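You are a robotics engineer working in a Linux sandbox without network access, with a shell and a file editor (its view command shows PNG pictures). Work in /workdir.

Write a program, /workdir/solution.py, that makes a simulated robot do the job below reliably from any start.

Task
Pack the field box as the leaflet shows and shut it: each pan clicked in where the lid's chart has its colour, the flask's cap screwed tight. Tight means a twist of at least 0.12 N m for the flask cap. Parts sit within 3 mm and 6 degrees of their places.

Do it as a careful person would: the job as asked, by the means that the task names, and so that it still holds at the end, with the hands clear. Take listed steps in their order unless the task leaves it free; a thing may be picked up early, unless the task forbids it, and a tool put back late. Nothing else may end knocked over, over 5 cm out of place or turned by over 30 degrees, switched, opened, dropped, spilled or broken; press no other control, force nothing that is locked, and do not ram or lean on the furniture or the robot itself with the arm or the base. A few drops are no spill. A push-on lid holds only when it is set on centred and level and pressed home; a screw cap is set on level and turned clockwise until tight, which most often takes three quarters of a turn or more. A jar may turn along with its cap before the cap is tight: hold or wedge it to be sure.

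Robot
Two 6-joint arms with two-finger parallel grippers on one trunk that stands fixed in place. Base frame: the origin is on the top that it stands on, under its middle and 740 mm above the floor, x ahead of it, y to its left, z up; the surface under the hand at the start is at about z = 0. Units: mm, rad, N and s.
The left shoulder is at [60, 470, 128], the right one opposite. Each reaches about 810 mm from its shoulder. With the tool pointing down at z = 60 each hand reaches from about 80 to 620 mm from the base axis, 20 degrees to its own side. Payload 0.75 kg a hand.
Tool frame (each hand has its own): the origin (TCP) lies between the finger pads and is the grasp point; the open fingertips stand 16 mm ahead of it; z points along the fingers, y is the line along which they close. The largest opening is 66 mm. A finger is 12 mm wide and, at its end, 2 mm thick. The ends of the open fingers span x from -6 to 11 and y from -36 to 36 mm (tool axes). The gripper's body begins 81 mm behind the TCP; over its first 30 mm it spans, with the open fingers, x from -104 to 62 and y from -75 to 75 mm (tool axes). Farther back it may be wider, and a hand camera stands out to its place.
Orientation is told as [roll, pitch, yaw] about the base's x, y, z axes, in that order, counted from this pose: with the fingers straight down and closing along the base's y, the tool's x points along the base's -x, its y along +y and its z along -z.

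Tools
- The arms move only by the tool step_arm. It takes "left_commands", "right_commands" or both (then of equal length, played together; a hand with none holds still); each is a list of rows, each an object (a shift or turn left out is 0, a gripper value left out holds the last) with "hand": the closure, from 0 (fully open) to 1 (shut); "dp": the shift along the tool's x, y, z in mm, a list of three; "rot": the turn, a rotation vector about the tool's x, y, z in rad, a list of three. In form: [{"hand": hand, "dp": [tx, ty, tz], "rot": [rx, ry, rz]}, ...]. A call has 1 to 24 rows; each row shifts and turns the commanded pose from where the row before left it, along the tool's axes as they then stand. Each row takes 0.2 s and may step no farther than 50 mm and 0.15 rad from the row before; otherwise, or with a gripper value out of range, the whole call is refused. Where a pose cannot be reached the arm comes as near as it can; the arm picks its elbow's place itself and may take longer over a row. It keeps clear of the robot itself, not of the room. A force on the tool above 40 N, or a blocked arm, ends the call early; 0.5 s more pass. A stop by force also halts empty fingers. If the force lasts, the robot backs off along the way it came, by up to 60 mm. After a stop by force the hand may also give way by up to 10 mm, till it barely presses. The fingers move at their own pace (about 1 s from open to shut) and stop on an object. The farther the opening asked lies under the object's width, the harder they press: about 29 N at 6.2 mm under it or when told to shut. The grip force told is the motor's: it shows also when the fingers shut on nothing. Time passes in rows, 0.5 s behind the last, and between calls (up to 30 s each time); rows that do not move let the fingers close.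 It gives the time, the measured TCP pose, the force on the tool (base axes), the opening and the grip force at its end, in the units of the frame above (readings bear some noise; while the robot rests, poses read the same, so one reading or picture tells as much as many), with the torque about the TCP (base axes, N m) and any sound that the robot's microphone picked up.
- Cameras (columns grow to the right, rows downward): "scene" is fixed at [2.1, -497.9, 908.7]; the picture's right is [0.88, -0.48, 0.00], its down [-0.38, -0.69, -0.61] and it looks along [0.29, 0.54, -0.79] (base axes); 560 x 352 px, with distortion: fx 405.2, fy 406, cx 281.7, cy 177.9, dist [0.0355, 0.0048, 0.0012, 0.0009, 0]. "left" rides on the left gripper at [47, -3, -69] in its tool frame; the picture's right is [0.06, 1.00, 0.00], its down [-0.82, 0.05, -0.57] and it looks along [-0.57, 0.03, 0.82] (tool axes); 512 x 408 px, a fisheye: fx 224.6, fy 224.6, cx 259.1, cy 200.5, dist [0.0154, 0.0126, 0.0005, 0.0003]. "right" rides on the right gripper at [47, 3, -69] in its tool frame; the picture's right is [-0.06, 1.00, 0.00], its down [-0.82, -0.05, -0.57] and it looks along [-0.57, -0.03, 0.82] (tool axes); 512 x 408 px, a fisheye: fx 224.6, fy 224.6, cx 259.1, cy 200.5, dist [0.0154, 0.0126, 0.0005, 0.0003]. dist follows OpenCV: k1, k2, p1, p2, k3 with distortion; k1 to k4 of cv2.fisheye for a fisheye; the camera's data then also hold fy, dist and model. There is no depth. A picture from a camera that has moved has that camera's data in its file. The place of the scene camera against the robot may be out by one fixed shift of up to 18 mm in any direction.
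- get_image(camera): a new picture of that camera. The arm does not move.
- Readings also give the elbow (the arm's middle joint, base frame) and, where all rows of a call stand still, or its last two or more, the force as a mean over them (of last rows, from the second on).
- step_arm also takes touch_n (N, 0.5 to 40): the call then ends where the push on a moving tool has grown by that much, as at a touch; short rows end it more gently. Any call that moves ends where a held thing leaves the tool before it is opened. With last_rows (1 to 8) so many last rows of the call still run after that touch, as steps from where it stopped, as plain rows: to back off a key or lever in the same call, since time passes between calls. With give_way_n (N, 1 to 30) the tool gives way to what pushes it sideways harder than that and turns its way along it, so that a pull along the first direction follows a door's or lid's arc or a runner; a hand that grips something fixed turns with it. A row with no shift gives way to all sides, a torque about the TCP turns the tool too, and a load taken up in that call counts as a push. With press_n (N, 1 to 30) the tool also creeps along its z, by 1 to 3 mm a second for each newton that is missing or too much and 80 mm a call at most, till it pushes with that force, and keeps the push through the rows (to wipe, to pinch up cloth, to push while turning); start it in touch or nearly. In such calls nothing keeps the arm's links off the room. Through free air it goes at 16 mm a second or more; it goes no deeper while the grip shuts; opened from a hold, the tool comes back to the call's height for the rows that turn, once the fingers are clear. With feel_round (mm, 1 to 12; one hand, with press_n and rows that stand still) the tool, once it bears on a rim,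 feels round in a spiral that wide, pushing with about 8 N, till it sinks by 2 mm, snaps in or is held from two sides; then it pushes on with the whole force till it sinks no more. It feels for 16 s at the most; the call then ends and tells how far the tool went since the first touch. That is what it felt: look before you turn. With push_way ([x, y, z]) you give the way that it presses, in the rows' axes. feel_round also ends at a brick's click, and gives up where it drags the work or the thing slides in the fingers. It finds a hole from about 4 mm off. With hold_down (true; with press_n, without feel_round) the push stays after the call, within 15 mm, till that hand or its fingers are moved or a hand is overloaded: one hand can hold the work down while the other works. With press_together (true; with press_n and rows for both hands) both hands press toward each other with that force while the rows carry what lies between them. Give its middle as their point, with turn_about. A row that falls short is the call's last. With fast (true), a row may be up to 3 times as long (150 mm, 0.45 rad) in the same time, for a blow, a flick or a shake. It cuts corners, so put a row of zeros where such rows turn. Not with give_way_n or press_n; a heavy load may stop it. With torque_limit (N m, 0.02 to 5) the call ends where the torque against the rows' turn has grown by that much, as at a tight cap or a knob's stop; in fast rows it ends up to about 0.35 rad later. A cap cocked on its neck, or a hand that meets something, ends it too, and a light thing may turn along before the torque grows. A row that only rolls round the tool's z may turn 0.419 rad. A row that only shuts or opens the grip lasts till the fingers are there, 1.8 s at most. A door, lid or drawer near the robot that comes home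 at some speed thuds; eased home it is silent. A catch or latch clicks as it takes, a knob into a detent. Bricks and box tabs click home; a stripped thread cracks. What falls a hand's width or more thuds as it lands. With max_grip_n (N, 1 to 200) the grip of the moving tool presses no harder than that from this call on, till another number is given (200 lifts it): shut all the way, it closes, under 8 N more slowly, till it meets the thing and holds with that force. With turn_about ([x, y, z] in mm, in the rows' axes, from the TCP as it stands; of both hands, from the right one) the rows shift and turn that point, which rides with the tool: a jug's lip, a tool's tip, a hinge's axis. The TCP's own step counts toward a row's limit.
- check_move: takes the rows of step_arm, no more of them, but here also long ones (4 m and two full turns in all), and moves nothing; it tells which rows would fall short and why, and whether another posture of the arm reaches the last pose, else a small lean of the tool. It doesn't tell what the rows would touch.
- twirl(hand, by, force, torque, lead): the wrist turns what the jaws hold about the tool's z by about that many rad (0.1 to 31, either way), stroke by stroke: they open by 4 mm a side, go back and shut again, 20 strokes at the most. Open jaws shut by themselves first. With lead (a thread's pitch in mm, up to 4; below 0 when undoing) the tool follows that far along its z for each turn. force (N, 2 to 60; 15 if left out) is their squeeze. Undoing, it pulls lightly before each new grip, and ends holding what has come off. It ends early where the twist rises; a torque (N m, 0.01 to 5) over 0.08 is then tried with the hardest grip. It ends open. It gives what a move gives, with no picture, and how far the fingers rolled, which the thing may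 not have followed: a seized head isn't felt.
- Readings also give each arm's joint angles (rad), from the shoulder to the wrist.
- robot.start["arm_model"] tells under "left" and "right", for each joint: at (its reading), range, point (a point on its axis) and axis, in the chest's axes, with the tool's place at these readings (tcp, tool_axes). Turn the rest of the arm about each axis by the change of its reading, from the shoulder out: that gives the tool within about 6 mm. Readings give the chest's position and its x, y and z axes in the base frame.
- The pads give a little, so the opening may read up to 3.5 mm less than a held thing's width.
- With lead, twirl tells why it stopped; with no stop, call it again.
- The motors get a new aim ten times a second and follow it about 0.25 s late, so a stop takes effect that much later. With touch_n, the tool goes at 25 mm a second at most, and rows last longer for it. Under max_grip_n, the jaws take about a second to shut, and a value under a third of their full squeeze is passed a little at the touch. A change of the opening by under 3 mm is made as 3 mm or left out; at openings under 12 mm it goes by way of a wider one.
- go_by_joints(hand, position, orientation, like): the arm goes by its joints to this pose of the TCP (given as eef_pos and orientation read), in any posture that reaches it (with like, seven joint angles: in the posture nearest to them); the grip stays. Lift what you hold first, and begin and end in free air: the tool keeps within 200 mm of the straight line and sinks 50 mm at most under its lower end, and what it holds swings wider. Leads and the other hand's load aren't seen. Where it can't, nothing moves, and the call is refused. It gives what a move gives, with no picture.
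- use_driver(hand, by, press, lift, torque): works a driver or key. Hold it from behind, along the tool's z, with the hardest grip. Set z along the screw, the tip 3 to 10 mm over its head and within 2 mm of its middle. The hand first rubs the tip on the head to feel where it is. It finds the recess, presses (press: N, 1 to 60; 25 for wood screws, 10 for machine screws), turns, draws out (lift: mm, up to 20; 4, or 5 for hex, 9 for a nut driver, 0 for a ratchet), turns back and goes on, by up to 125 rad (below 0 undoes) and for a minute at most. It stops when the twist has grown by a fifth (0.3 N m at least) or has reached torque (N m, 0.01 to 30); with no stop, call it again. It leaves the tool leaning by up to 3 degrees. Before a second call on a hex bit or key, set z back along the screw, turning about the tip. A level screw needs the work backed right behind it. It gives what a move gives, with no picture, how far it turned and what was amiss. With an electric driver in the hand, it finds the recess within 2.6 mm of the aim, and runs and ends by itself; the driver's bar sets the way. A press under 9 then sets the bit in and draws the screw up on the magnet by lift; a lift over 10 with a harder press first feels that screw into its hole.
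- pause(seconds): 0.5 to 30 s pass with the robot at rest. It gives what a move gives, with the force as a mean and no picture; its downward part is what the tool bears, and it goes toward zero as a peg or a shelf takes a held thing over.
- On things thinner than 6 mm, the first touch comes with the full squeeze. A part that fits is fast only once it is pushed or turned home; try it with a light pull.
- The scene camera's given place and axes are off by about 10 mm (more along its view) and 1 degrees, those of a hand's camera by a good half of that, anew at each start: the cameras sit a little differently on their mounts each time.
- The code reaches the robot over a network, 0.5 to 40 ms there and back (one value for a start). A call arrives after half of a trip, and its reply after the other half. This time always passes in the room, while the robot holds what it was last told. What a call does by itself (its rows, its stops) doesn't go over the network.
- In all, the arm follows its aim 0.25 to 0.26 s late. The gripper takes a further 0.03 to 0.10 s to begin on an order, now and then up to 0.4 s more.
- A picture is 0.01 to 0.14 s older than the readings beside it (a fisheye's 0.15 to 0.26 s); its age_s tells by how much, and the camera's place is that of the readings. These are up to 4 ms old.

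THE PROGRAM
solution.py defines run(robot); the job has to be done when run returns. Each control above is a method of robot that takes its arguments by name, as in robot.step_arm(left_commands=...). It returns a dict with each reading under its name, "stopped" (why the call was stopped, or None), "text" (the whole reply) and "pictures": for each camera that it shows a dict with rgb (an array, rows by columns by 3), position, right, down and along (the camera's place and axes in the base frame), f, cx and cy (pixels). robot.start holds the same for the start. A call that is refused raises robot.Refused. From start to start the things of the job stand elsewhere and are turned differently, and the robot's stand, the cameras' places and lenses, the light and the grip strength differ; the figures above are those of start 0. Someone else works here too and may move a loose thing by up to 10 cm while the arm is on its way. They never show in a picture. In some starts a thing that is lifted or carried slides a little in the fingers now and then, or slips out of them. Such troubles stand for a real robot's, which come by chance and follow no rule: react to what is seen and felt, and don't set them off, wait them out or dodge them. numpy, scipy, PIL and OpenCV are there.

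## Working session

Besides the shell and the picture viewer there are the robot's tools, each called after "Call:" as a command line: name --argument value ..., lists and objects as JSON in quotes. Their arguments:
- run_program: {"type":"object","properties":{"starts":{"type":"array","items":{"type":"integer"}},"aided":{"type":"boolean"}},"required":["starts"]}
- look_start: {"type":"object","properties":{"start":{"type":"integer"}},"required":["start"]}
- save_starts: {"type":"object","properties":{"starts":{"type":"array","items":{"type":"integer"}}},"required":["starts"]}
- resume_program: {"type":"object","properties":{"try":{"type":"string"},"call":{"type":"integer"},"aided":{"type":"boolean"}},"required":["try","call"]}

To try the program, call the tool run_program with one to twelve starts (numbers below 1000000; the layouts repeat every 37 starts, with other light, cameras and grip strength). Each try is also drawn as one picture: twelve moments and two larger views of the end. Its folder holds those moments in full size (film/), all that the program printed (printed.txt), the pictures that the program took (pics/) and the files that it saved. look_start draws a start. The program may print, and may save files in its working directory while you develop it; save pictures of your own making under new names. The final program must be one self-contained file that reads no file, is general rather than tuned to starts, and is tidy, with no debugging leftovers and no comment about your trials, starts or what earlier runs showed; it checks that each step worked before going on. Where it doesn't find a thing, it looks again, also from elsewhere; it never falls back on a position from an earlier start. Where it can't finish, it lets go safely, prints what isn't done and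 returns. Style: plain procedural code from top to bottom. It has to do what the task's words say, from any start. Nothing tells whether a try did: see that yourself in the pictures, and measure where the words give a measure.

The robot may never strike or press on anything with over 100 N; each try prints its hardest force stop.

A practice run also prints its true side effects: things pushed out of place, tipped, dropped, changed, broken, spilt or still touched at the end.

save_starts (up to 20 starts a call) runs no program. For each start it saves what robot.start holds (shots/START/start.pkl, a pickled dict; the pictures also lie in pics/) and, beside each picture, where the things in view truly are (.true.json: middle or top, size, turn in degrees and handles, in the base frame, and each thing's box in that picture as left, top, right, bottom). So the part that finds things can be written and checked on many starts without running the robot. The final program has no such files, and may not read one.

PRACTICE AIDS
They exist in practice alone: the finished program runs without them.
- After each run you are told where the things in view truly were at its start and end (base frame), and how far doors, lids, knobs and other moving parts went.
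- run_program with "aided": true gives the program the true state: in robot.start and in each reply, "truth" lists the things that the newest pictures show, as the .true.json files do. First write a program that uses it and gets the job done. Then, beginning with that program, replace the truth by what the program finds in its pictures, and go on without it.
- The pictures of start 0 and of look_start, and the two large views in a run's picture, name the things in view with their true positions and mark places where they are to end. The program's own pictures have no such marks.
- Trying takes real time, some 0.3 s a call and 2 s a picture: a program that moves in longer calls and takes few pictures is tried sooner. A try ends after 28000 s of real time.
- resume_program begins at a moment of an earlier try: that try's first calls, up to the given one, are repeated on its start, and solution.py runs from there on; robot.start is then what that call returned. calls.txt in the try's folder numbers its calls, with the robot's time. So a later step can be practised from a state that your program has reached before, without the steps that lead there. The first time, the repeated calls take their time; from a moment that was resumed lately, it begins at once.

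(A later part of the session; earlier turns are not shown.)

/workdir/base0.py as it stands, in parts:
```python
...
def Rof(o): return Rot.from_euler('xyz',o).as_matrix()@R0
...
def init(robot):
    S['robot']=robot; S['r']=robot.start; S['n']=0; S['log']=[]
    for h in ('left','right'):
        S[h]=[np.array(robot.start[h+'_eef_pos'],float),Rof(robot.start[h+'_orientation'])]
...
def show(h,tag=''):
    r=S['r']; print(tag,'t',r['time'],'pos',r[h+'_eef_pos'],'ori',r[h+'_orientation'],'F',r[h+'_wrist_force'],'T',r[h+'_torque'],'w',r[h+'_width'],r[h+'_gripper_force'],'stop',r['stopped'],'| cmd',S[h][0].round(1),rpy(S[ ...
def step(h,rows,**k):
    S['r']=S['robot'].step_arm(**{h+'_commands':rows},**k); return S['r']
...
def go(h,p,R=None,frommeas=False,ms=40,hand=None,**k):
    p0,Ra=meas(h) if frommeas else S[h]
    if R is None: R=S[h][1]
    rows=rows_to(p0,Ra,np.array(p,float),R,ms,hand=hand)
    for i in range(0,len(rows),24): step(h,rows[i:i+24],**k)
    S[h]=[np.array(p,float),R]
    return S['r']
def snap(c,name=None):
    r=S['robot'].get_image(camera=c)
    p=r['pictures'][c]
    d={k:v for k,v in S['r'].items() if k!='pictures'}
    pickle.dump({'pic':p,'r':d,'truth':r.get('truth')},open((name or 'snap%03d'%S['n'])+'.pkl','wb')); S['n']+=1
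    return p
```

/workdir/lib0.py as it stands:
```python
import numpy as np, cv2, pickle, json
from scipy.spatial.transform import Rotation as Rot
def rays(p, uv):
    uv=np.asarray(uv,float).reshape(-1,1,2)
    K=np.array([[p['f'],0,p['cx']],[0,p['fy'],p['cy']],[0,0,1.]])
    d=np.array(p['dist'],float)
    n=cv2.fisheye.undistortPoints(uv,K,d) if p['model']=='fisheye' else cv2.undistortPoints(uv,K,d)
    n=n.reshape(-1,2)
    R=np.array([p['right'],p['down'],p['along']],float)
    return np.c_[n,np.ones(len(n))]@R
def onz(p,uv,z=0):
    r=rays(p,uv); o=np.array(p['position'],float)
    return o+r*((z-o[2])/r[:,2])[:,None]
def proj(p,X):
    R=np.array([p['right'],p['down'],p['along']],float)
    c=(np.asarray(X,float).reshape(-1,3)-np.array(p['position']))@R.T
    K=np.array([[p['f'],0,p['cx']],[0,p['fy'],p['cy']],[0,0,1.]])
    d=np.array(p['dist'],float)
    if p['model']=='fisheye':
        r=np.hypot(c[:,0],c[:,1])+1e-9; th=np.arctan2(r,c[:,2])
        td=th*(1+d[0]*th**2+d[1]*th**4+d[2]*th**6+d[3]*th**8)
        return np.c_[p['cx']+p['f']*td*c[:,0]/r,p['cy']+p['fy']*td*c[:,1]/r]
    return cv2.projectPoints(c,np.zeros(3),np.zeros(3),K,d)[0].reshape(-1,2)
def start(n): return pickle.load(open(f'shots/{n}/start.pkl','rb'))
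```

Call:
run_program --starts '[28]'

```text
start 28: the program ran to its end; ended at 41 s after 54 calls; force stops 0; side effects: none; picture: runs/005_start28/film.png
truly, at the start (base frame, mm): field box middle [216.0, 43.0, 16.0], turned -172.0 degrees; white gouache tube middle [384.0, 227.0, 12.0], turned -87.0 degrees; water flask middle [353.0, -139.0, 18.0], turned -90.0 degrees; pocket sponge middle [354.0, -289.0, 15.0], turned -85.0 degrees; pink eraser middle [384.0, 282.0, 12.0], turned 0.0 degrees; pocket brush middle [183.0, -215.0, 18.0], turned -90.0 degrees; mixing insert middle [259.0, -214.0, 10.0], turned -90.0 degrees; lemon pan middle [94.0, 297.0, 7.0], turned -49.0 degrees; tangerine pan middle [300.0, 282.0, 11.0], turned -86.0 degrees; vermilion pan middle [216.0, 338.0, 11.0], turned -91.0 degrees; opera pan middle [384.0, 338.0, 11.0], turned -96.0 degrees; mauve pan middle [300.0, 394.0, 11.0], turned -84.0 degrees; azure pan middle [300.0, 226.0, 11.0], turned -89.0 degrees; lagoon pan middle [216.0, 394.0, 11.0], turned -94.0 degrees; leaf green pan middle [300.0, 338.0, 11.0], turned -82.0 degrees; earth brown pan middle [384.0, 394.0, 11.0], turned -87.0 degrees
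truly, at the end (base frame, mm): field box middle [216.0, 43.0, 16.0], turned -172.0 degrees; white gouache tube middle [384.0, 227.0, 12.0], turned -87.0 degrees; water flask middle [353.0, -139.0, 18.0], turned -90.0 degrees; pocket sponge middle [354.0, -289.0, 15.0], turned -85.0 degrees; pink eraser middle [384.0, 282.0, 12.0], turned 0.0 degrees; pocket brush middle [183.0, -215.0, 18.0], turned -90.0 degrees; mixing insert middle [259.0, -214.0, 10.0], turned -90.0 degrees; lemon pan middle [94.0, 297.0, 7.0], turned -49.0 degrees; tangerine pan middle [300.0, 282.0, 11.0], turned -86.0 degrees; vermilion pan middle [216.0, 338.0, 11.0], turned -91.0 degrees; opera pan middle [384.0, 338.0, 11.0], turned -96.0 degrees; mauve pan middle [300.0, 394.0, 11.0], turned -84.0 degrees; azure pan middle [300.0, 226.0, 11.0], turned -89.0 degrees; lagoon pan middle [216.0, 394.0, 11.0], turned -94.0 degrees; leaf green pan middle [300.0, 338.0, 11.0], turned -82.0 degrees; earth brown pan middle [384.0, 394.0, 11.0], turned -87.0 degrees
w 66.1 0.1 stop None | cmd [548.3 134.2 250.5] [-0.    -1.047  0.045]
 t 8.2 pos [549.6, 79.9, 248.3] ori [0.025, -1.051, 0.021] F [-4.0, 6.0, -2.6] T [-0.05, -0.08, -0.1] w 66.1 0.0 stop None | cmd [550.7  81.3 250.5] [-0.    -1.047  0.045]
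 t 10.1 pos [507.8, 80.7, 158.3] ori [0.063, -1.038, -0.003] F [4.8, -6.2, -0.3] T [0.0, 0.02, 0.11] w 66.1 0.1 stop None | cmd [505.7  79.2 172.6] [-0.    -1.047  0.045]
 t 11.8 pos [505.9, 129.7, 160.0] ori [0.053, -1.038, 0.004] F [3.9, -4.7, -1.1] T [0.03, 0.07, 0.16] w 66.1 0.1 stop None | cmd [503.4 132.2 172.6] [-0.    -1.047  0.045]
 t 13.5 pos [501.3, 184.8, 162.8] ori [0.042, -1.04, 0.012] F [3.2, -4.6, -1.5] T [0.02, -0.01, 0.16] w 66.1 0.1 stop None | cmd [500.9 187.1 172.6] [-0.    -1.047  0.045]
 t 15.2 pos [447.1, 183.8, 141.7] ori [0.038, -1.042, 0.012] F [2.9, -4.0, -0.7] T [-0.07, 0.09, -0.09] w 66.1 0.1 stop None | cmd [445.5 184.6 152.6] [-0.    -1.047  0.045]
 t 23.5 pos [557.3, -126.6, 244.4] ori [-0.025, -1.046, 0.066] F [-4.2, -5.4, -1.3] T [0.03, -0.1, 0.12] w 66.1 0.1 stop None | cmd [ 560.2 -130.5  250.5] [-0.    -1.047  0.045]
 t 25.2 pos [555.7, -73.7, 244.6] ori [-0.025, -1.047, 0.068] F [-4.2, -5.1, -2.6] T [0.06, -0.1, 0.12] w 66.1 0.0 stop None | cmd [557.8 -75.6 250.5] [-0.    -1.047  0.045]
 t 26.9 pos [555.4, -20.4, 243.9] ori [-0.028, -1.047, 0.072] F [-5.6, -8.3, -3.1] T [0.06, -0.07, 0.1] w 66.1 0.1 stop None | cmd [555.4 -22.6 250.5] [-0.    -1.047  0.045]
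 t 28.4 pos [554.2, 2.6, 244.9] ori [-0.026, -1.048, 0.072] F [-1.5, -3.3, 0.2] T [0.05, -0.12, 0.05] w 66.1 0.1 stop None | cmd [553.   29.3 250.5] [-0.    -1.047  0.045]
 t 30.5 pos [510.9, -1.6, 149.2] ori [-0.061, -1.033, 0.094] F [4.6, 9.1, -1.1] T [-0.04, 0.09, -0.08] w 66.1 0.1 stop None | cmd [508.1  27.3 172.6] [-0.    -1.047  0.045]
 t 32.3 pos [512.0, -54.1, 154.0] ori [-0.054, -1.033, 0.087] F [4.8, 5.5, -0.2] T [-0.05, 0.04, -0.15] w 66.1 0.0 stop None | cmd [510.4 -24.6 172.6] [-0.    -1.047  0.045]
 t 34.0 pos [514.8, -107.1, 159.2] ori [-0.046, -1.035, 0.08] F [3.9, 4.7, -0.9] T [0.0, 0.05, -0.17] w 66.1 0.0 stop None | cmd [512.8 -77.6 172.6] [-0.    -1.047  0.045]
 t 35.6 pos [517.7, -164.8, 159.4] ori [-0.037, -1.037, 0.07] F [3.3, 4.3, -0.5] T [-0.04, 0.01, -0.11] w 66.1 0.1 stop None | cmd [ 515.3 -132.5  172.6] [-0.    -1.047  0.045]
 t 37.4 pos [461.1, -164.5, 143.7] ori [-0.03, -1.038, 0.071] F [3.6, 4.5, -1.7] T [0.08, 0.07, 0.08] w 66.1 0.0 stop None | cmd [ 459.9 -135.   152.6] [-0.    -1.047  0.045]
```

```bash
cd /workdir; cat > tmp/leaf.py <<'EOF'
import sys; sys.path.insert(0,'.')
from lib0 import *
import glob
from PIL import Image
def virt(p,fov=0.62,N=620,tilt=0.0):
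    # pinhole view along tool z, upright
    R=np.array([p['right'],p['down'],p['along']])
    yaw=0.045;Rz=Rot.from_euler('z',yaw).as_matrix()
    up=Rz@[0.5,0,0.866]; n=Rz@[0.866,0,-0.5]; lf=Rz@[0,1,0]
    g=np.linspace(-fov,fov,N); u,v=np.meshgrid(g,g)
    X=p['position']+100*(n[None,None]-u[...,None]*lf-(v[...,None]-0.15)*up)
    uv=proj(p,X.reshape(-1,3)).reshape(N,N,2).astype(np.float32)
    im=cv2.remap(p['rgb'],uv[...,0],uv[...,1],cv2.INTER_LANCZOS4)
    return np.clip(im*1.5,0,255).astype(np.uint8)
for name,fs in (('r1',['265_160','265_52','265_-52','265_-105']),('r2',['175_160','175_52','175_0','175_-105'])):
    ims=[virt(pickle.load(open(f'runs/005_start28/L_{f}.pkl','rb'))['pic'],N=750) for f in fs]
    Image.fromarray(np.vstack([np.hstack(ims[:2]),np.hstack(ims[2:])])).save(f'tmp/{name}.png')
EOF
python3 tmp/leaf.py
```

```text
(no output)
```

View /workdir/tmp/r1.png

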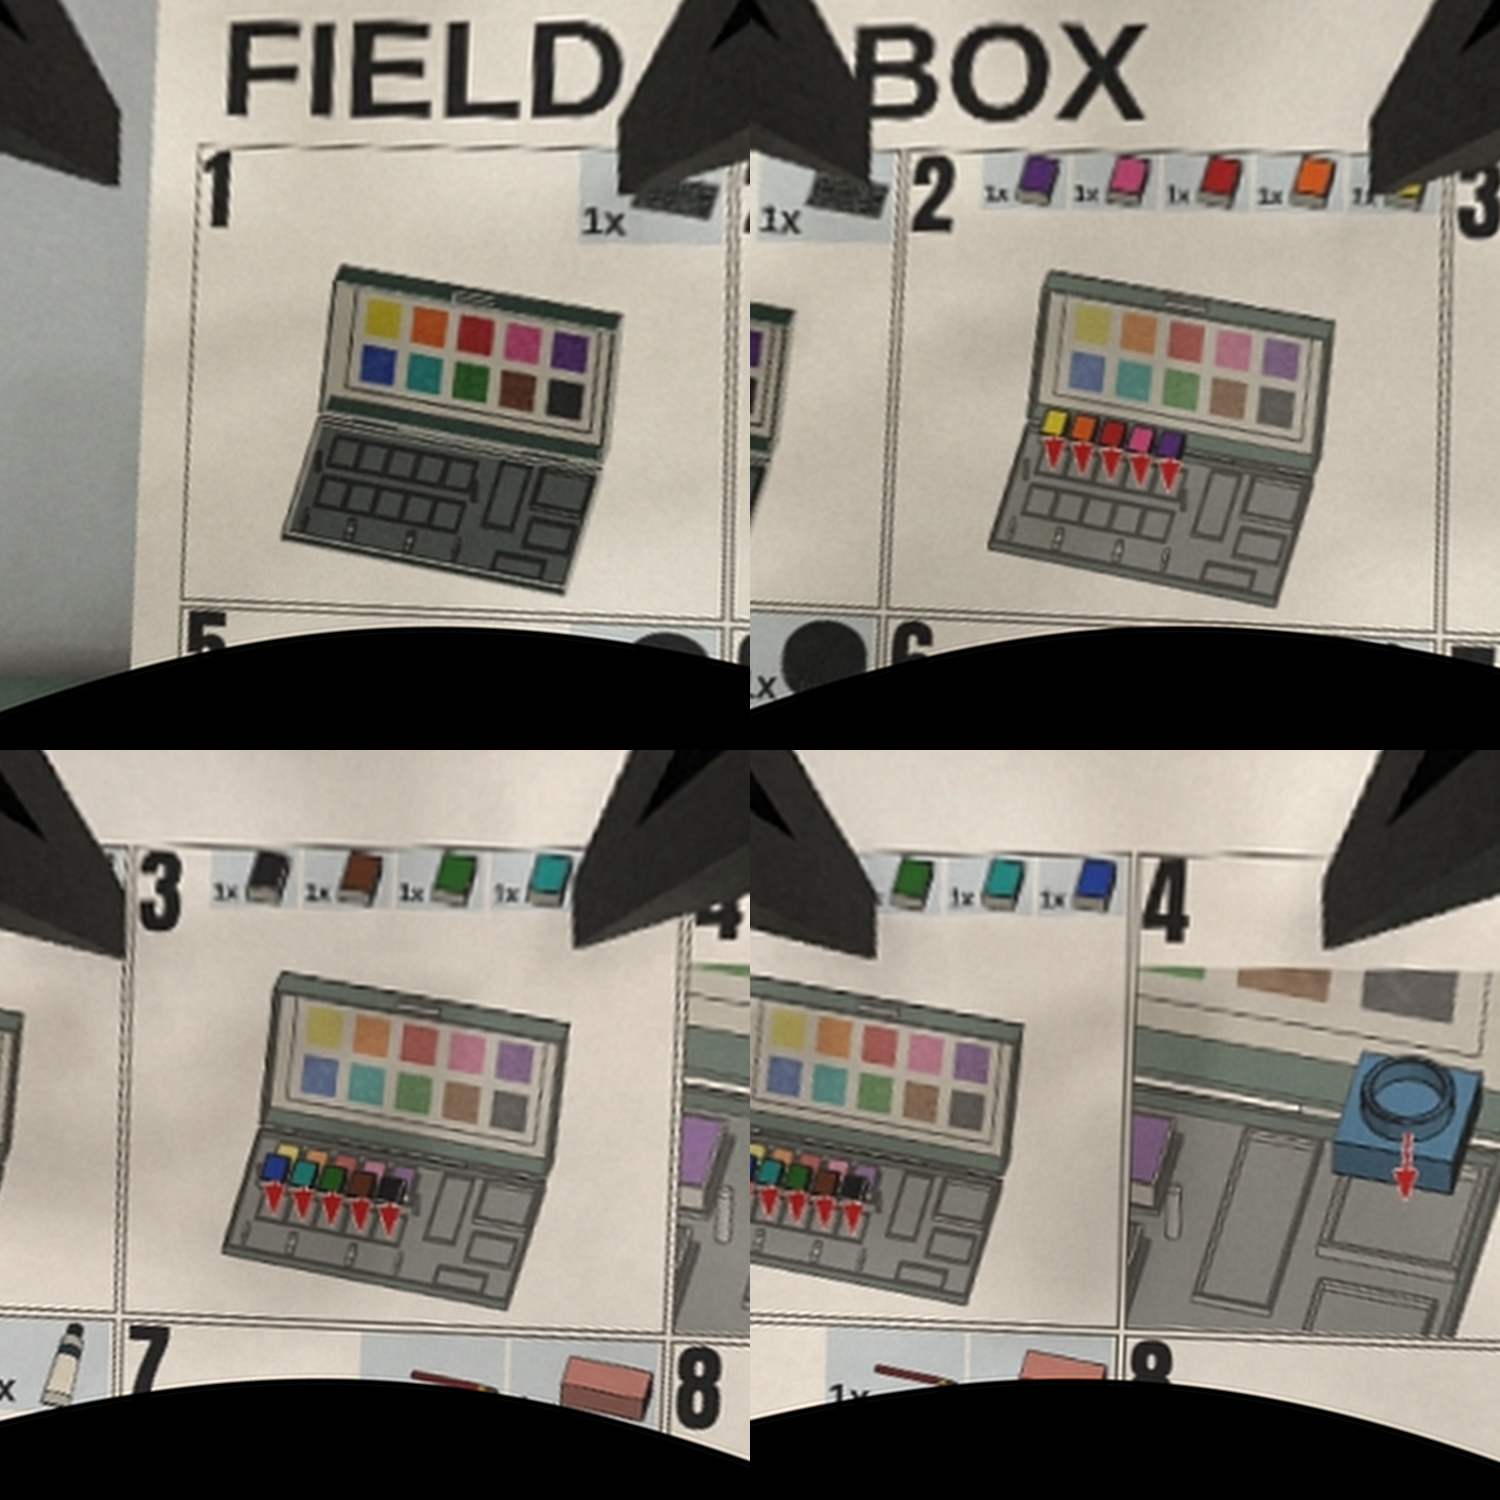

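View /workdir/tmp/r2.png

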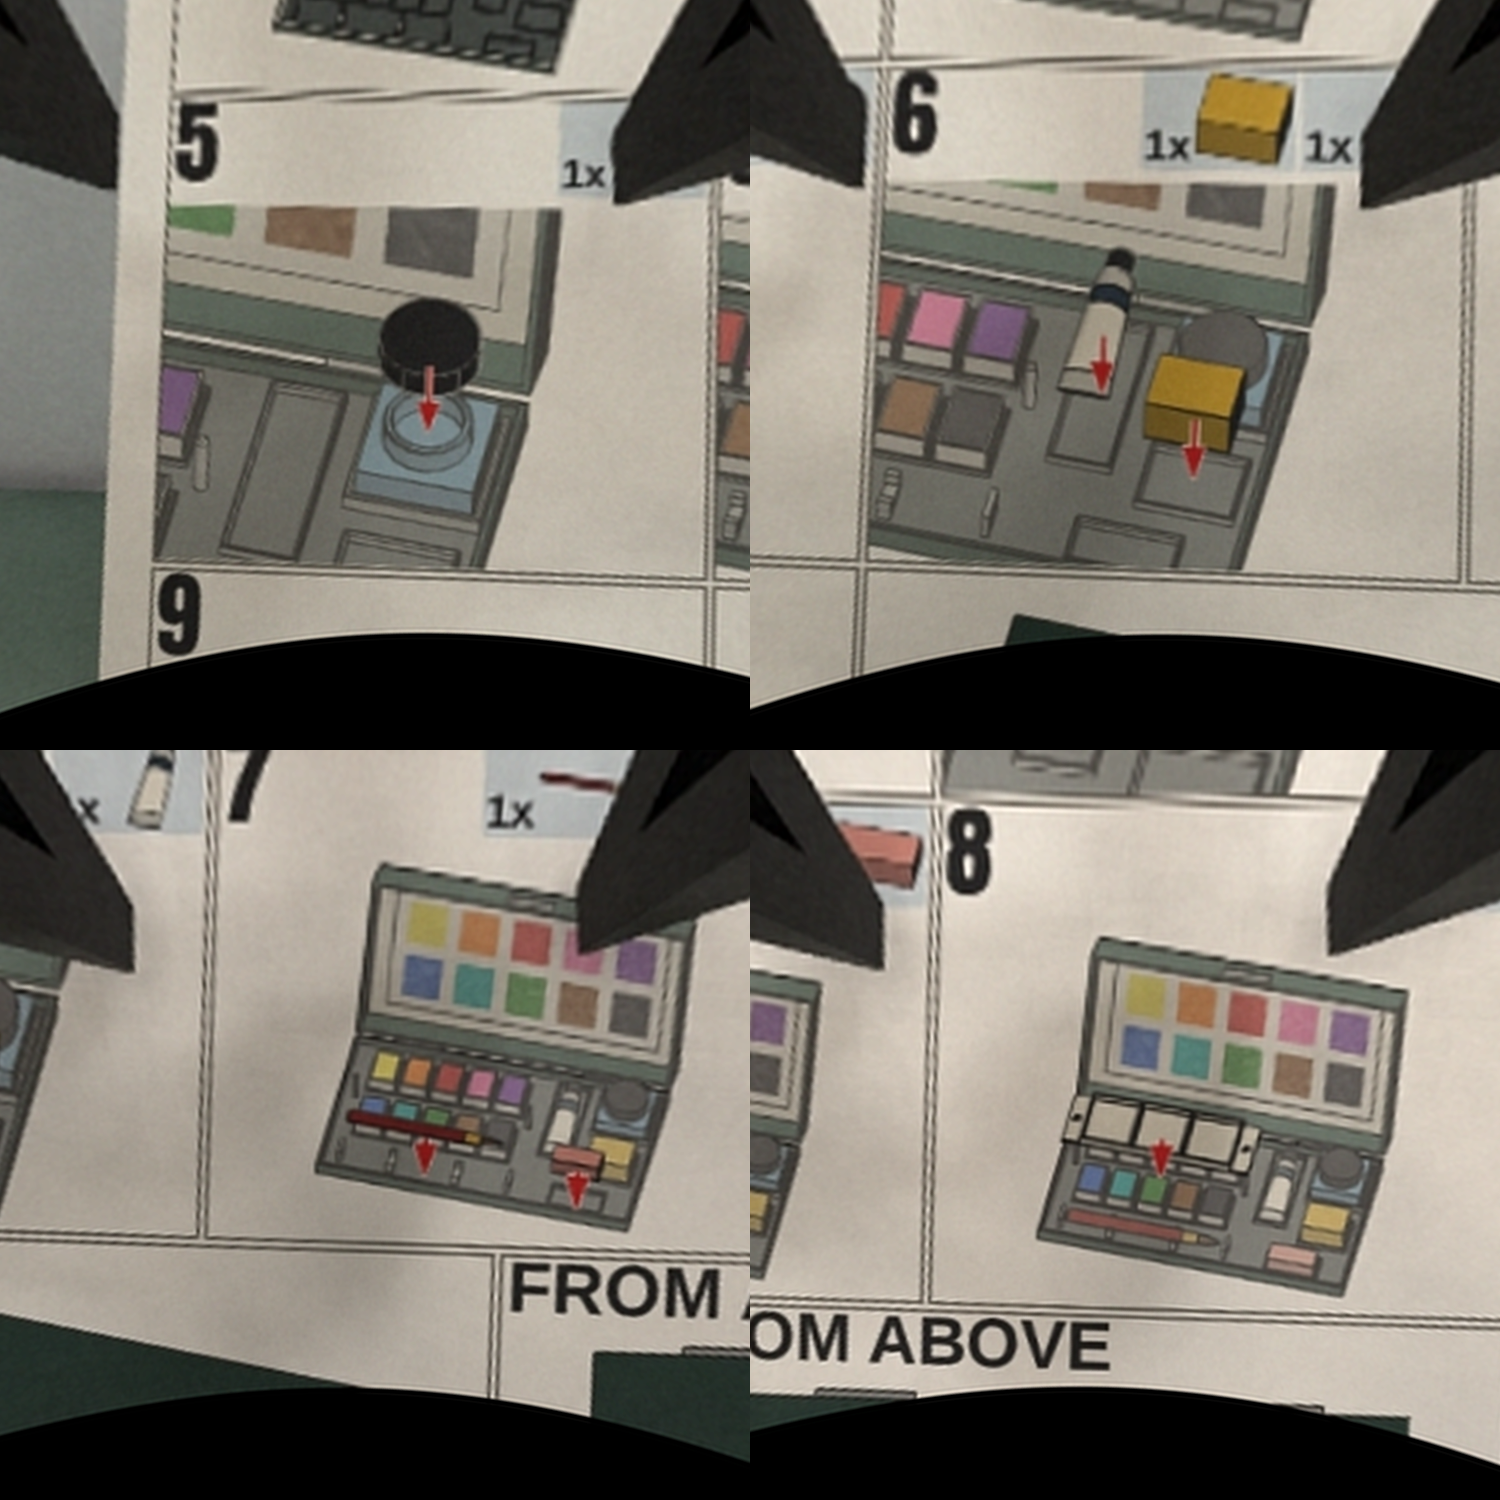

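```bash
cd /workdir; cat > exp1.py <<'EOF'
def run(robot):
    init(robot)
    h='left'
    go(h,[300,350,260],Rof([0,0,0]))
    for c in (0,0.25,0.5,0.75,1.0):
        step(h,[{'hand':c}]*4); show(h); snap(h,f'F_{c}')
    step(h,[{'hand':0}]*4)
    go(h,[220,200,260],Rof([0,0,0]))
    i=0
    for p,o in [([220,30,220],[0,0,0]),([210,30,130],[0,0,0]),([200,100,70],[0,0,0]),([200,30,60],[0,0,0]),([200,-50,60],[0,0,0]),
                ([200,-50,120],[0,0,0]),([200,30,150],[0,0,-1.0]),([220,100,90],[0,0,-1.57]),([220,30,70],[0,0,-1.57]),([220,-50,70],[0,0,-1.57]),
                ([230,30,100],[0,0,-2.6]),([230,-50,70],[0,0,-3.1]),([230,20,60],[0,0,-3.1]),([230,90,60],[0,0,-3.1]),([200,90,150],[0,0,-1.57]),([170,60,150],[0,0,0]),
                ([200,30,70],[0,-0.6,0]),([240,90,50],[0,-0.6,0]),([240,10,50],[0,-0.6,0]),([240,-60,50],[0,-0.6,0]),([180,60,150],[0,0,0]),
                ([200,200,150],[0,0,-1.57]),([310,200,120],[0,0,-1.57]),([310,220,60],[0.5,0,0]),([320,300,150],[0,0,0]),
                ([385,235,70],[0,0,0]),([385,300,60],[0,0,0]),([310,340,60],[0,0,0]),([310,250,60],[0,0,0]),([230,340,60],[0,0,0]),([300,350,260],[0,0,0])]:
        if i==23: o=[0,-0.5,-1.57]
        go(h,p,Rof(o)); step(h,[{}]); show(h,i); snap(h,f'B_{i}'); i+=1
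    h='right'
    for p,o in [([330,-260,200],[0,0,0]),([375,-200,70],[0,0,0]),([375,-270,70],[0,0,0]),([375,-340,70],[0,0,0]),([290,-270,70],[0,0,0]),([290,-220,50],[0,0,0]),([290,-320,50],[0,0,0]),([210,-270,70],[0,0,0]),([210,-270,70],[0,0,1.57]),([280,-270,70],[0,0,1.57]),([370,-230,70],[0,0,1.57]),([300,-400,250],[0,0,0])]:
        go(h,p,Rof(o)); step(h,[{}]); show(h,i); snap(h,f'B_{i}'); i+=1
EOF
cat base0.py exp1.py > solution.py
```

```text
(no output)
```

Call:
run_program --starts '[34]' --aided true

```text
start 34: the program ran to its end; ended at 105 s after 142 calls; force stops 0; side effects: none; picture: runs/006_start34/film.png
truly, at the start (base frame, mm): field box middle [259.0, 21.0, 16.0], turned -88.0 degrees; white gouache tube middle [384.0, 227.0, 12.0], turned -87.0 degrees; water flask middle [370.0, -191.0, 18.0], turned -87.0 degrees; pocket sponge middle [379.0, -340.0, 15.0], turned -82.0 degrees; pink eraser middle [384.0, 282.0, 12.0], turned 0.0 degrees; pocket brush middle [204.0, -275.0, 18.0], turned -87.0 degrees; mixing insert middle [280.0, -271.0, 10.0], turned -87.0 degrees; lemon pan middle [118.0, 336.0, 7.0], turned -93.0 degrees; tangerine pan middle [300.0, 282.0, 11.0], turned -86.0 degrees; vermilion pan middle [101.0, 271.0, 7.0], turned -106.0 degrees; opera pan middle [384.0, 338.0, 11.0], turned -96.0 degrees; mauve pan middle [300.0, 394.0, 11.0], turned -84.0 degrees; azure pan middle [300.0, 226.0, 11.0], turned -89.0 degrees; lagoon pan middle [216.0, 394.0, 11.0], turned -94.0 degrees; leaf green pan middle [300.0, 338.0, 11.0], turned -82.0 degrees; earth brown pan middle [384.0, 394.0, 11.0], turned -87.0 degrees
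truly, at the end (base frame, mm): field box middle [259.0, 21.0, 16.0], turned -88.0 degrees; white gouache tube middle [384.0, 227.0, 12.0], turned -87.0 degrees; water flask middle [370.0, -191.0, 18.0], turned -87.0 degrees; pocket sponge middle [379.0, -340.0, 15.0], turned -82.0 degrees; pink eraser middle [384.0, 282.0, 12.0], turned 0.0 degrees; pocket brush middle [204.0, -275.0, 18.0], turned -87.0 degrees; mixing insert middle [280.0, -271.0, 10.0], turned -87.0 degrees; lemon pan middle [118.0, 336.0, 7.0], turned -93.0 degrees; tangerine pan middle [300.0, 282.0, 11.0], turned -86.0 degrees; vermilion pan middle [101.0, 271.0, 7.0], turned -106.0 degrees; opera pan middle [384.0, 338.0, 11.0], turned -96.0 degrees; mauve pan middle [300.0, 394.0, 11.0], turned -84.0 degrees; azure pan middle [300.0, 226.0, 11.0], turned -89.0 degrees; lagoon pan middle [216.0, 394.0, 11.0], turned -94.0 degrees; leaf green pan middle [300.0, 338.0, 11.0], turned -82.0 degrees; earth brown pan middle [384.0, 394.0, 11.0], turned -87.0 degrees
.9 0.0 stop None | cmd [310. 340.  60.] [0. 0. 0.]
28 t 74.6 pos [311.3, 254.5, 59.5] ori [0.003, -0.005, -0.002] F [-2.5, 2.8, 0.0] T [-0.14, -0.08, -0.03] w 65.9 0.1 stop None | cmd [310. 250.  60.] [0. 0. 0.]
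29 t 76.6 pos [231.1, 337.8, 59.2] ori [0.005, -0.002, -0.002] F [2.4, -1.8, 0.4] T [0.03, 0.08, 0.01] w 65.9 0.0 stop None | cmd [230. 340.  60.] [0. 0. 0.]
30 t 79.0 pos [298.5, 350.1, 258.2] ori [0.004, -0.007, -0.002] F [-2.4, 2.1, -2.0] T [0.0, -0.15, 0.04] w 65.9 0.1 stop None | cmd [300. 350. 260.] [0. 0. 0.]
31 t 81.5 pos [328.7, -262.0, 199.9] ori [-0.011, 0.002, 0.0] F [-2.1, -2.8, -1.5] T [0.03, 0.04, 0.04] w 65.9 0.1 stop None | cmd [ 330. -260.  200.] [0. 0. 0.]
32 t 83.5 pos [372.3, -204.5, 68.4] ori [-0.014, 0.003, -0.002] F [-3.1, -2.8, 0.3] T [-0.05, 0.11, 0.01] w 65.9 0.1 stop None | cmd [ 375. -200.   70.] [0. 0. 0.]
33 t 85.1 pos [375.1, -272.1, 66.0] ori [-0.016, 0.012, -0.003] F [5.3, 2.9, -0.7] T [-0.03, 0.11, -0.02] w 65.9 0.0 stop None | cmd [ 375. -270.   70.] [0. 0. 0.]
34 t 86.8 pos [375.5, -340.9, 66.2] ori [-0.012, 0.01, -0.003] F [4.0, 2.8, -0.7] T [-0.06, 0.1, 0.0] w 65.9 0.1 stop None | cmd [ 375. -340.   70.] [0. 0. 0.]
35 t 88.6 pos [291.9, -270.5, 69.3] ori [-0.016, 0.005, -0.002] F [2.8, 3.4, 0.1] T [0.02, 0.08, -0.04] w 65.9 0.0 stop None | cmd [ 290. -270.   70.] [0. 0. 0.]
36 t 90.2 pos [289.6, -223.8, 49.2] ori [-0.015, 0.002, 0.0] F [-2.1, -2.1, 0.2] T [-0.06, 0.11, -0.02] w 65.9 0.1 stop None | cmd [ 290. -220.   50.] [0. 0. 0.]
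37 t 92.1 pos [292.4, -320.8, 51.1] ori [-0.012, 0.005, -0.002] F [3.7, 1.8, 0.7] T [-0.06, 0.1, 0.0] w 65.9 0.1 stop None | cmd [ 290. -320.   50.] [0. 0. 0.]
38 t 93.9 pos [214.2, -270.6, 69.4] ori [-0.011, -0.005, 0.0] F [2.1, 3.5, -0.7] T [0.15, -0.01, -0.01] w 65.9 0.1 stop None | cmd [ 210. -270.   70.] [0. 0. 0.]
39 t 97.7 pos [212.0, -271.4, 68.8] ori [-0.007, 0.014, 1.574] F [2.5, 2.8, -0.6] T [-0.14, 0.02, 0.02] w 65.9 0.1 stop None | cmd [ 210. -270.   70.] [0.   0.   1.57]
40 t 99.3 pos [280.7, -274.5, 69.8] ori [-0.009, 0.009, 1.575] F [-2.0, -2.1, -1.8] T [0.09, -0.11, 0.03] w 65.9 0.0 stop None | cmd [ 280. -270.   70.] [0.   0.   1.57]
41 t 101.1 pos [370.3, -232.6, 69.1] ori [-0.007, 0.009, 1.573] F [-3.7, -2.6, -1.0] T [0.07, -0.14, 0.04] w 65.9 0.1 stop None | cmd [ 370. -230.   70.] [0.   0.   1.57]
42 t 104.8 pos [299.1, -399.0, 244.9] ori [-0.005, 0.009, 0.002] F [0.5, -0.7, -2.6] T [0.01, -0.06, 0.02] w 65.9 0.0 stop None | cmd [ 300. -400.  250.] [0. 0. 0.]
```

```bash
cd /workdir; cat > sheet.py <<'EOF'
import sys,pickle,numpy as np,cv2
from PIL import Image
def load(f):
    if f.endswith('.pkl'): return pickle.load(open(f,'rb'))['pic']['rgb']
    return np.array(Image.open(f).convert('RGB'))
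def sheet(ims,out,cols=3,scale=1.0,crop=None,gam=0.7,labels=None):
    T=[]
    for i,im in enumerate(ims):
        if crop: im=im[crop[1]:crop[3],crop[0]:crop[2]]
        im=cv2.resize(im,None,fx=scale,fy=scale,interpolation=cv2.INTER_CUBIC)
        im=(255*(im/255.)**gam).astype(np.uint8).copy()
        if labels: cv2.putText(im,str(labels[i]),(3,14),0,0.5,(255,255,0),1)
        T.append(im)
    H=max(t.shape[0] for t in T);W=max(t.shape[1] for t in T)
    o=np.zeros((H*((len(T)+cols-1)//cols),W*cols,3),np.uint8)
    for i,t in enumerate(T): o[i//cols*H:i//cols*H+t.shape[0],i%cols*W:i%cols*W+t.shape[1]]=t
    Image.fromarray(o).save(out)
EOF
python3 -c "
from sheet import *
L=list(range(24))
sheet([load(f'runs/006_start34/B_{i}.pkl') for i in L],'tmp/a.png',4,0.85,crop=(0,0,512,300),labels=L)
"
```

```text
(no output)
```

View /workdir/tmp/a.png

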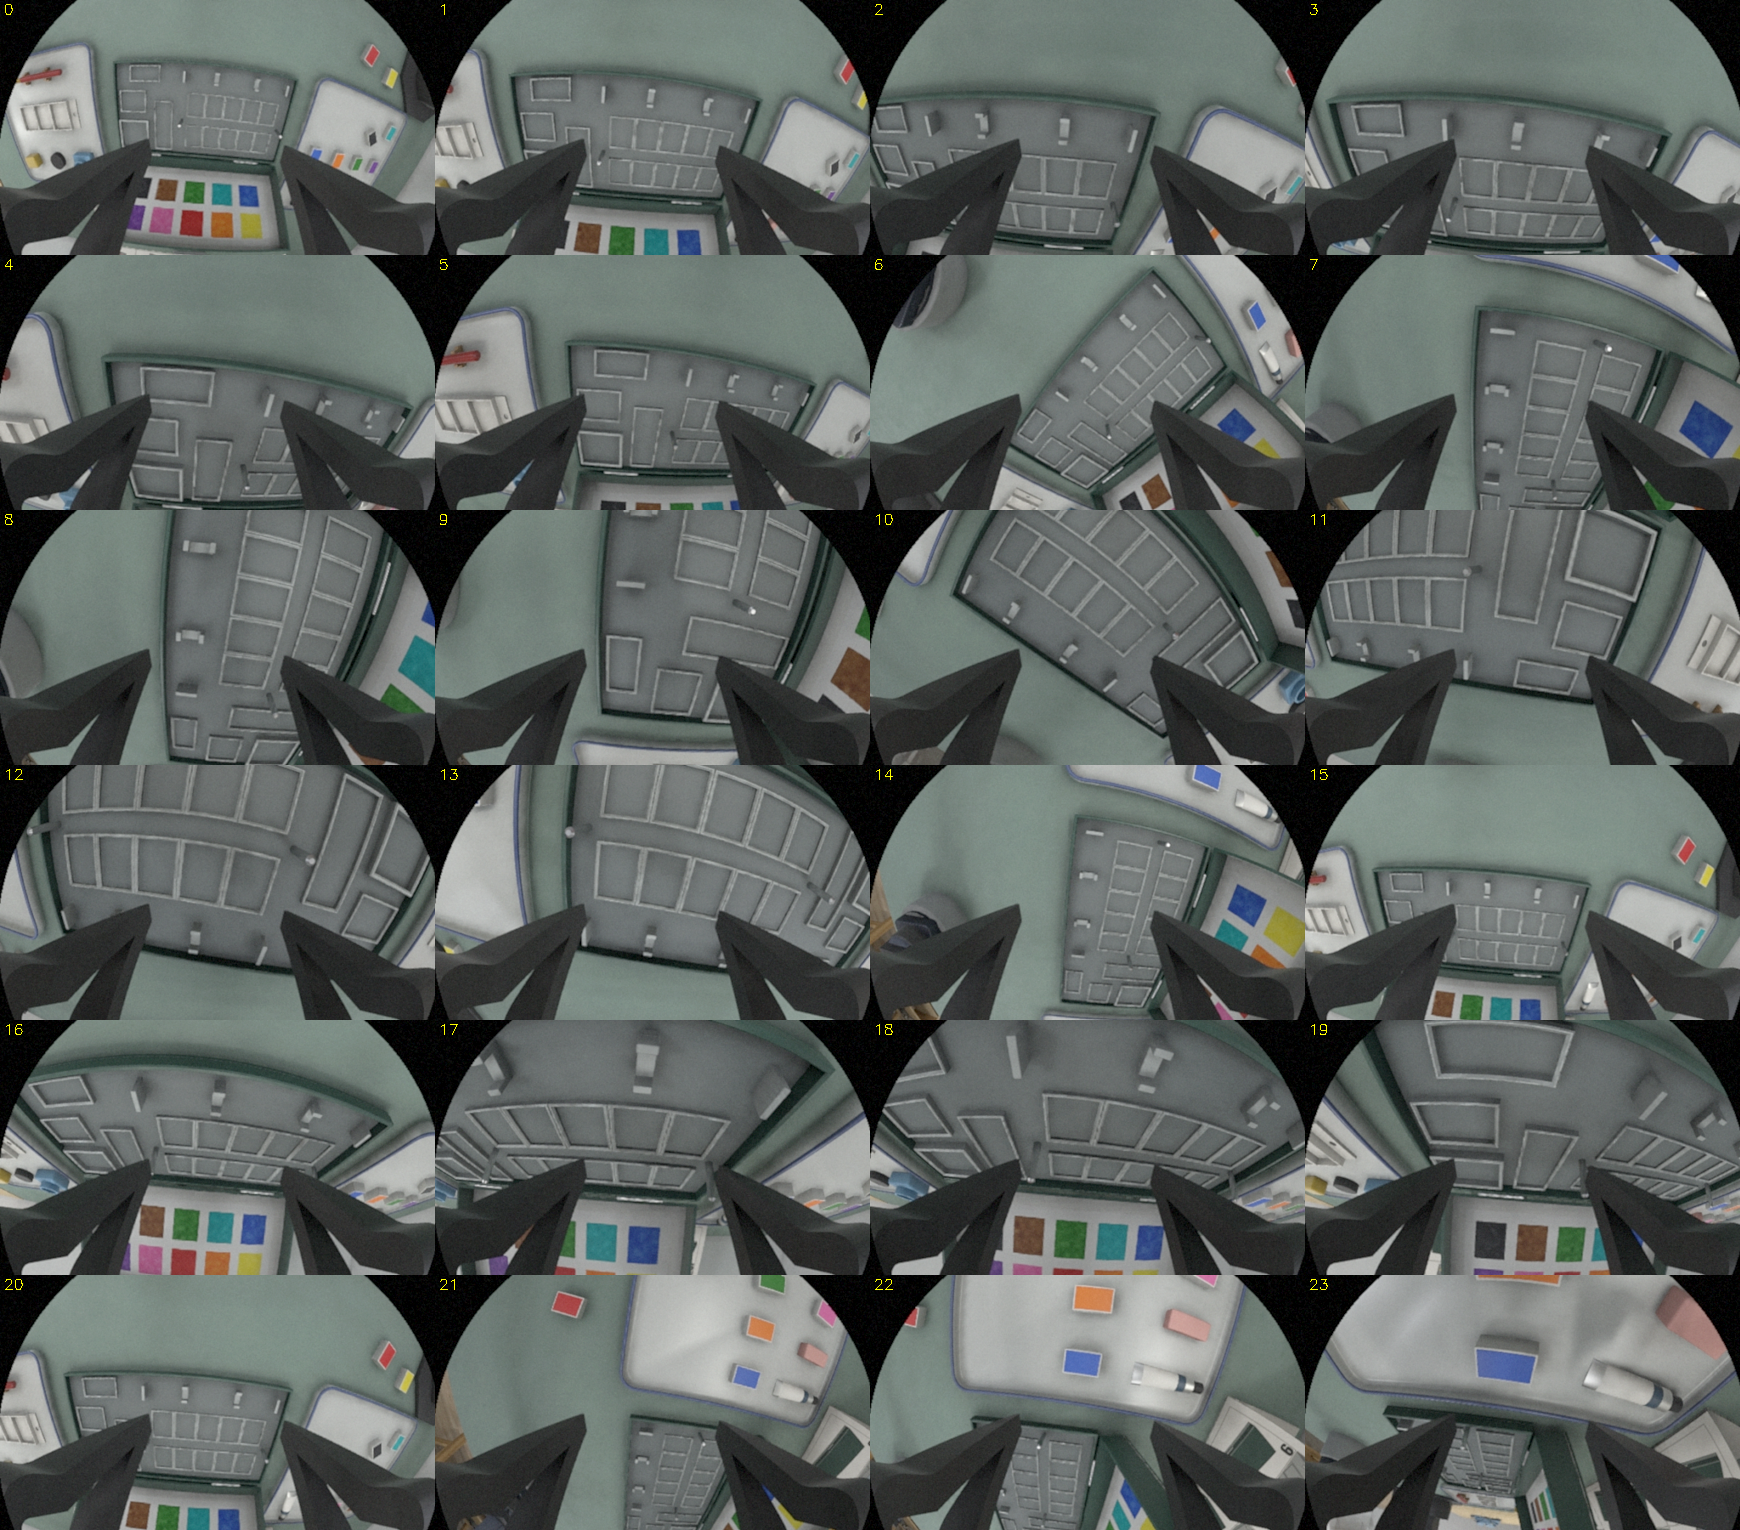

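```bash
cd /workdir; python3 -c "
from sheet import *
L=[25,26,27,28,29,32,33,34,35,36,37,38,39,40,41]
sheet([load(f'runs/006_start34/B_{i}.pkl') for i in L],'tmp/a.png',3,1.4,crop=(56,0,456,230),labels=L)
sheet([load(f'runs/006_start34/F_{i}.pkl') for i in (0,0.25,0.5,0.75,1.0)],'tmp/b.png',3,1.0,gam=0.5)
"; grep ' t ' runs/006_start34/printed.txt | head -5
```

```text
 t 2.5 pos [301.5, 348.8, 257.8] ori [0.002, 0.0, 0.0] F [2.7, -0.3, -0.3] T [-0.09, -0.11, 0.03] w 65.9 0.1 stop None | cmd [300. 350. 260.] [0. 0. 0.]
 t 4.0 pos [301.1, 349.0, 258.1] ori [0.002, 0.0, 0.0] F [3.0, -0.6, -0.7] T [-0.04, -0.07, 0.0] w 49.9 0.1 stop None | cmd [300. 350. 260.] [0. 0. 0.]
 t 5.5 pos [300.8, 349.1, 258.3] ori [0.002, 0.0, 0.0] F [2.4, -1.1, 1.7] T [0.02, -0.01, -0.01] w 33.1 0.0 stop None | cmd [300. 350. 260.] [0. 0. 0.]
 t 7.0 pos [300.7, 349.1, 258.3] ori [0.005, -0.002, 0.0] F [0.9, 0.2, 0.0] T [-0.12, -0.04, -0.03] w 16.0 0.0 stop None | cmd [300. 350. 260.] [0. 0. 0.]
 t 8.5 pos [300.1, 349.0, 258.0] ori [0.005, 0.0, 0.0] F [2.0, -1.7, 0.6] T [0.04, 0.02, -0.01] w 0.0 21.1 stop None | cmd [300. 350. 260.] [0. 0. 0.]
```

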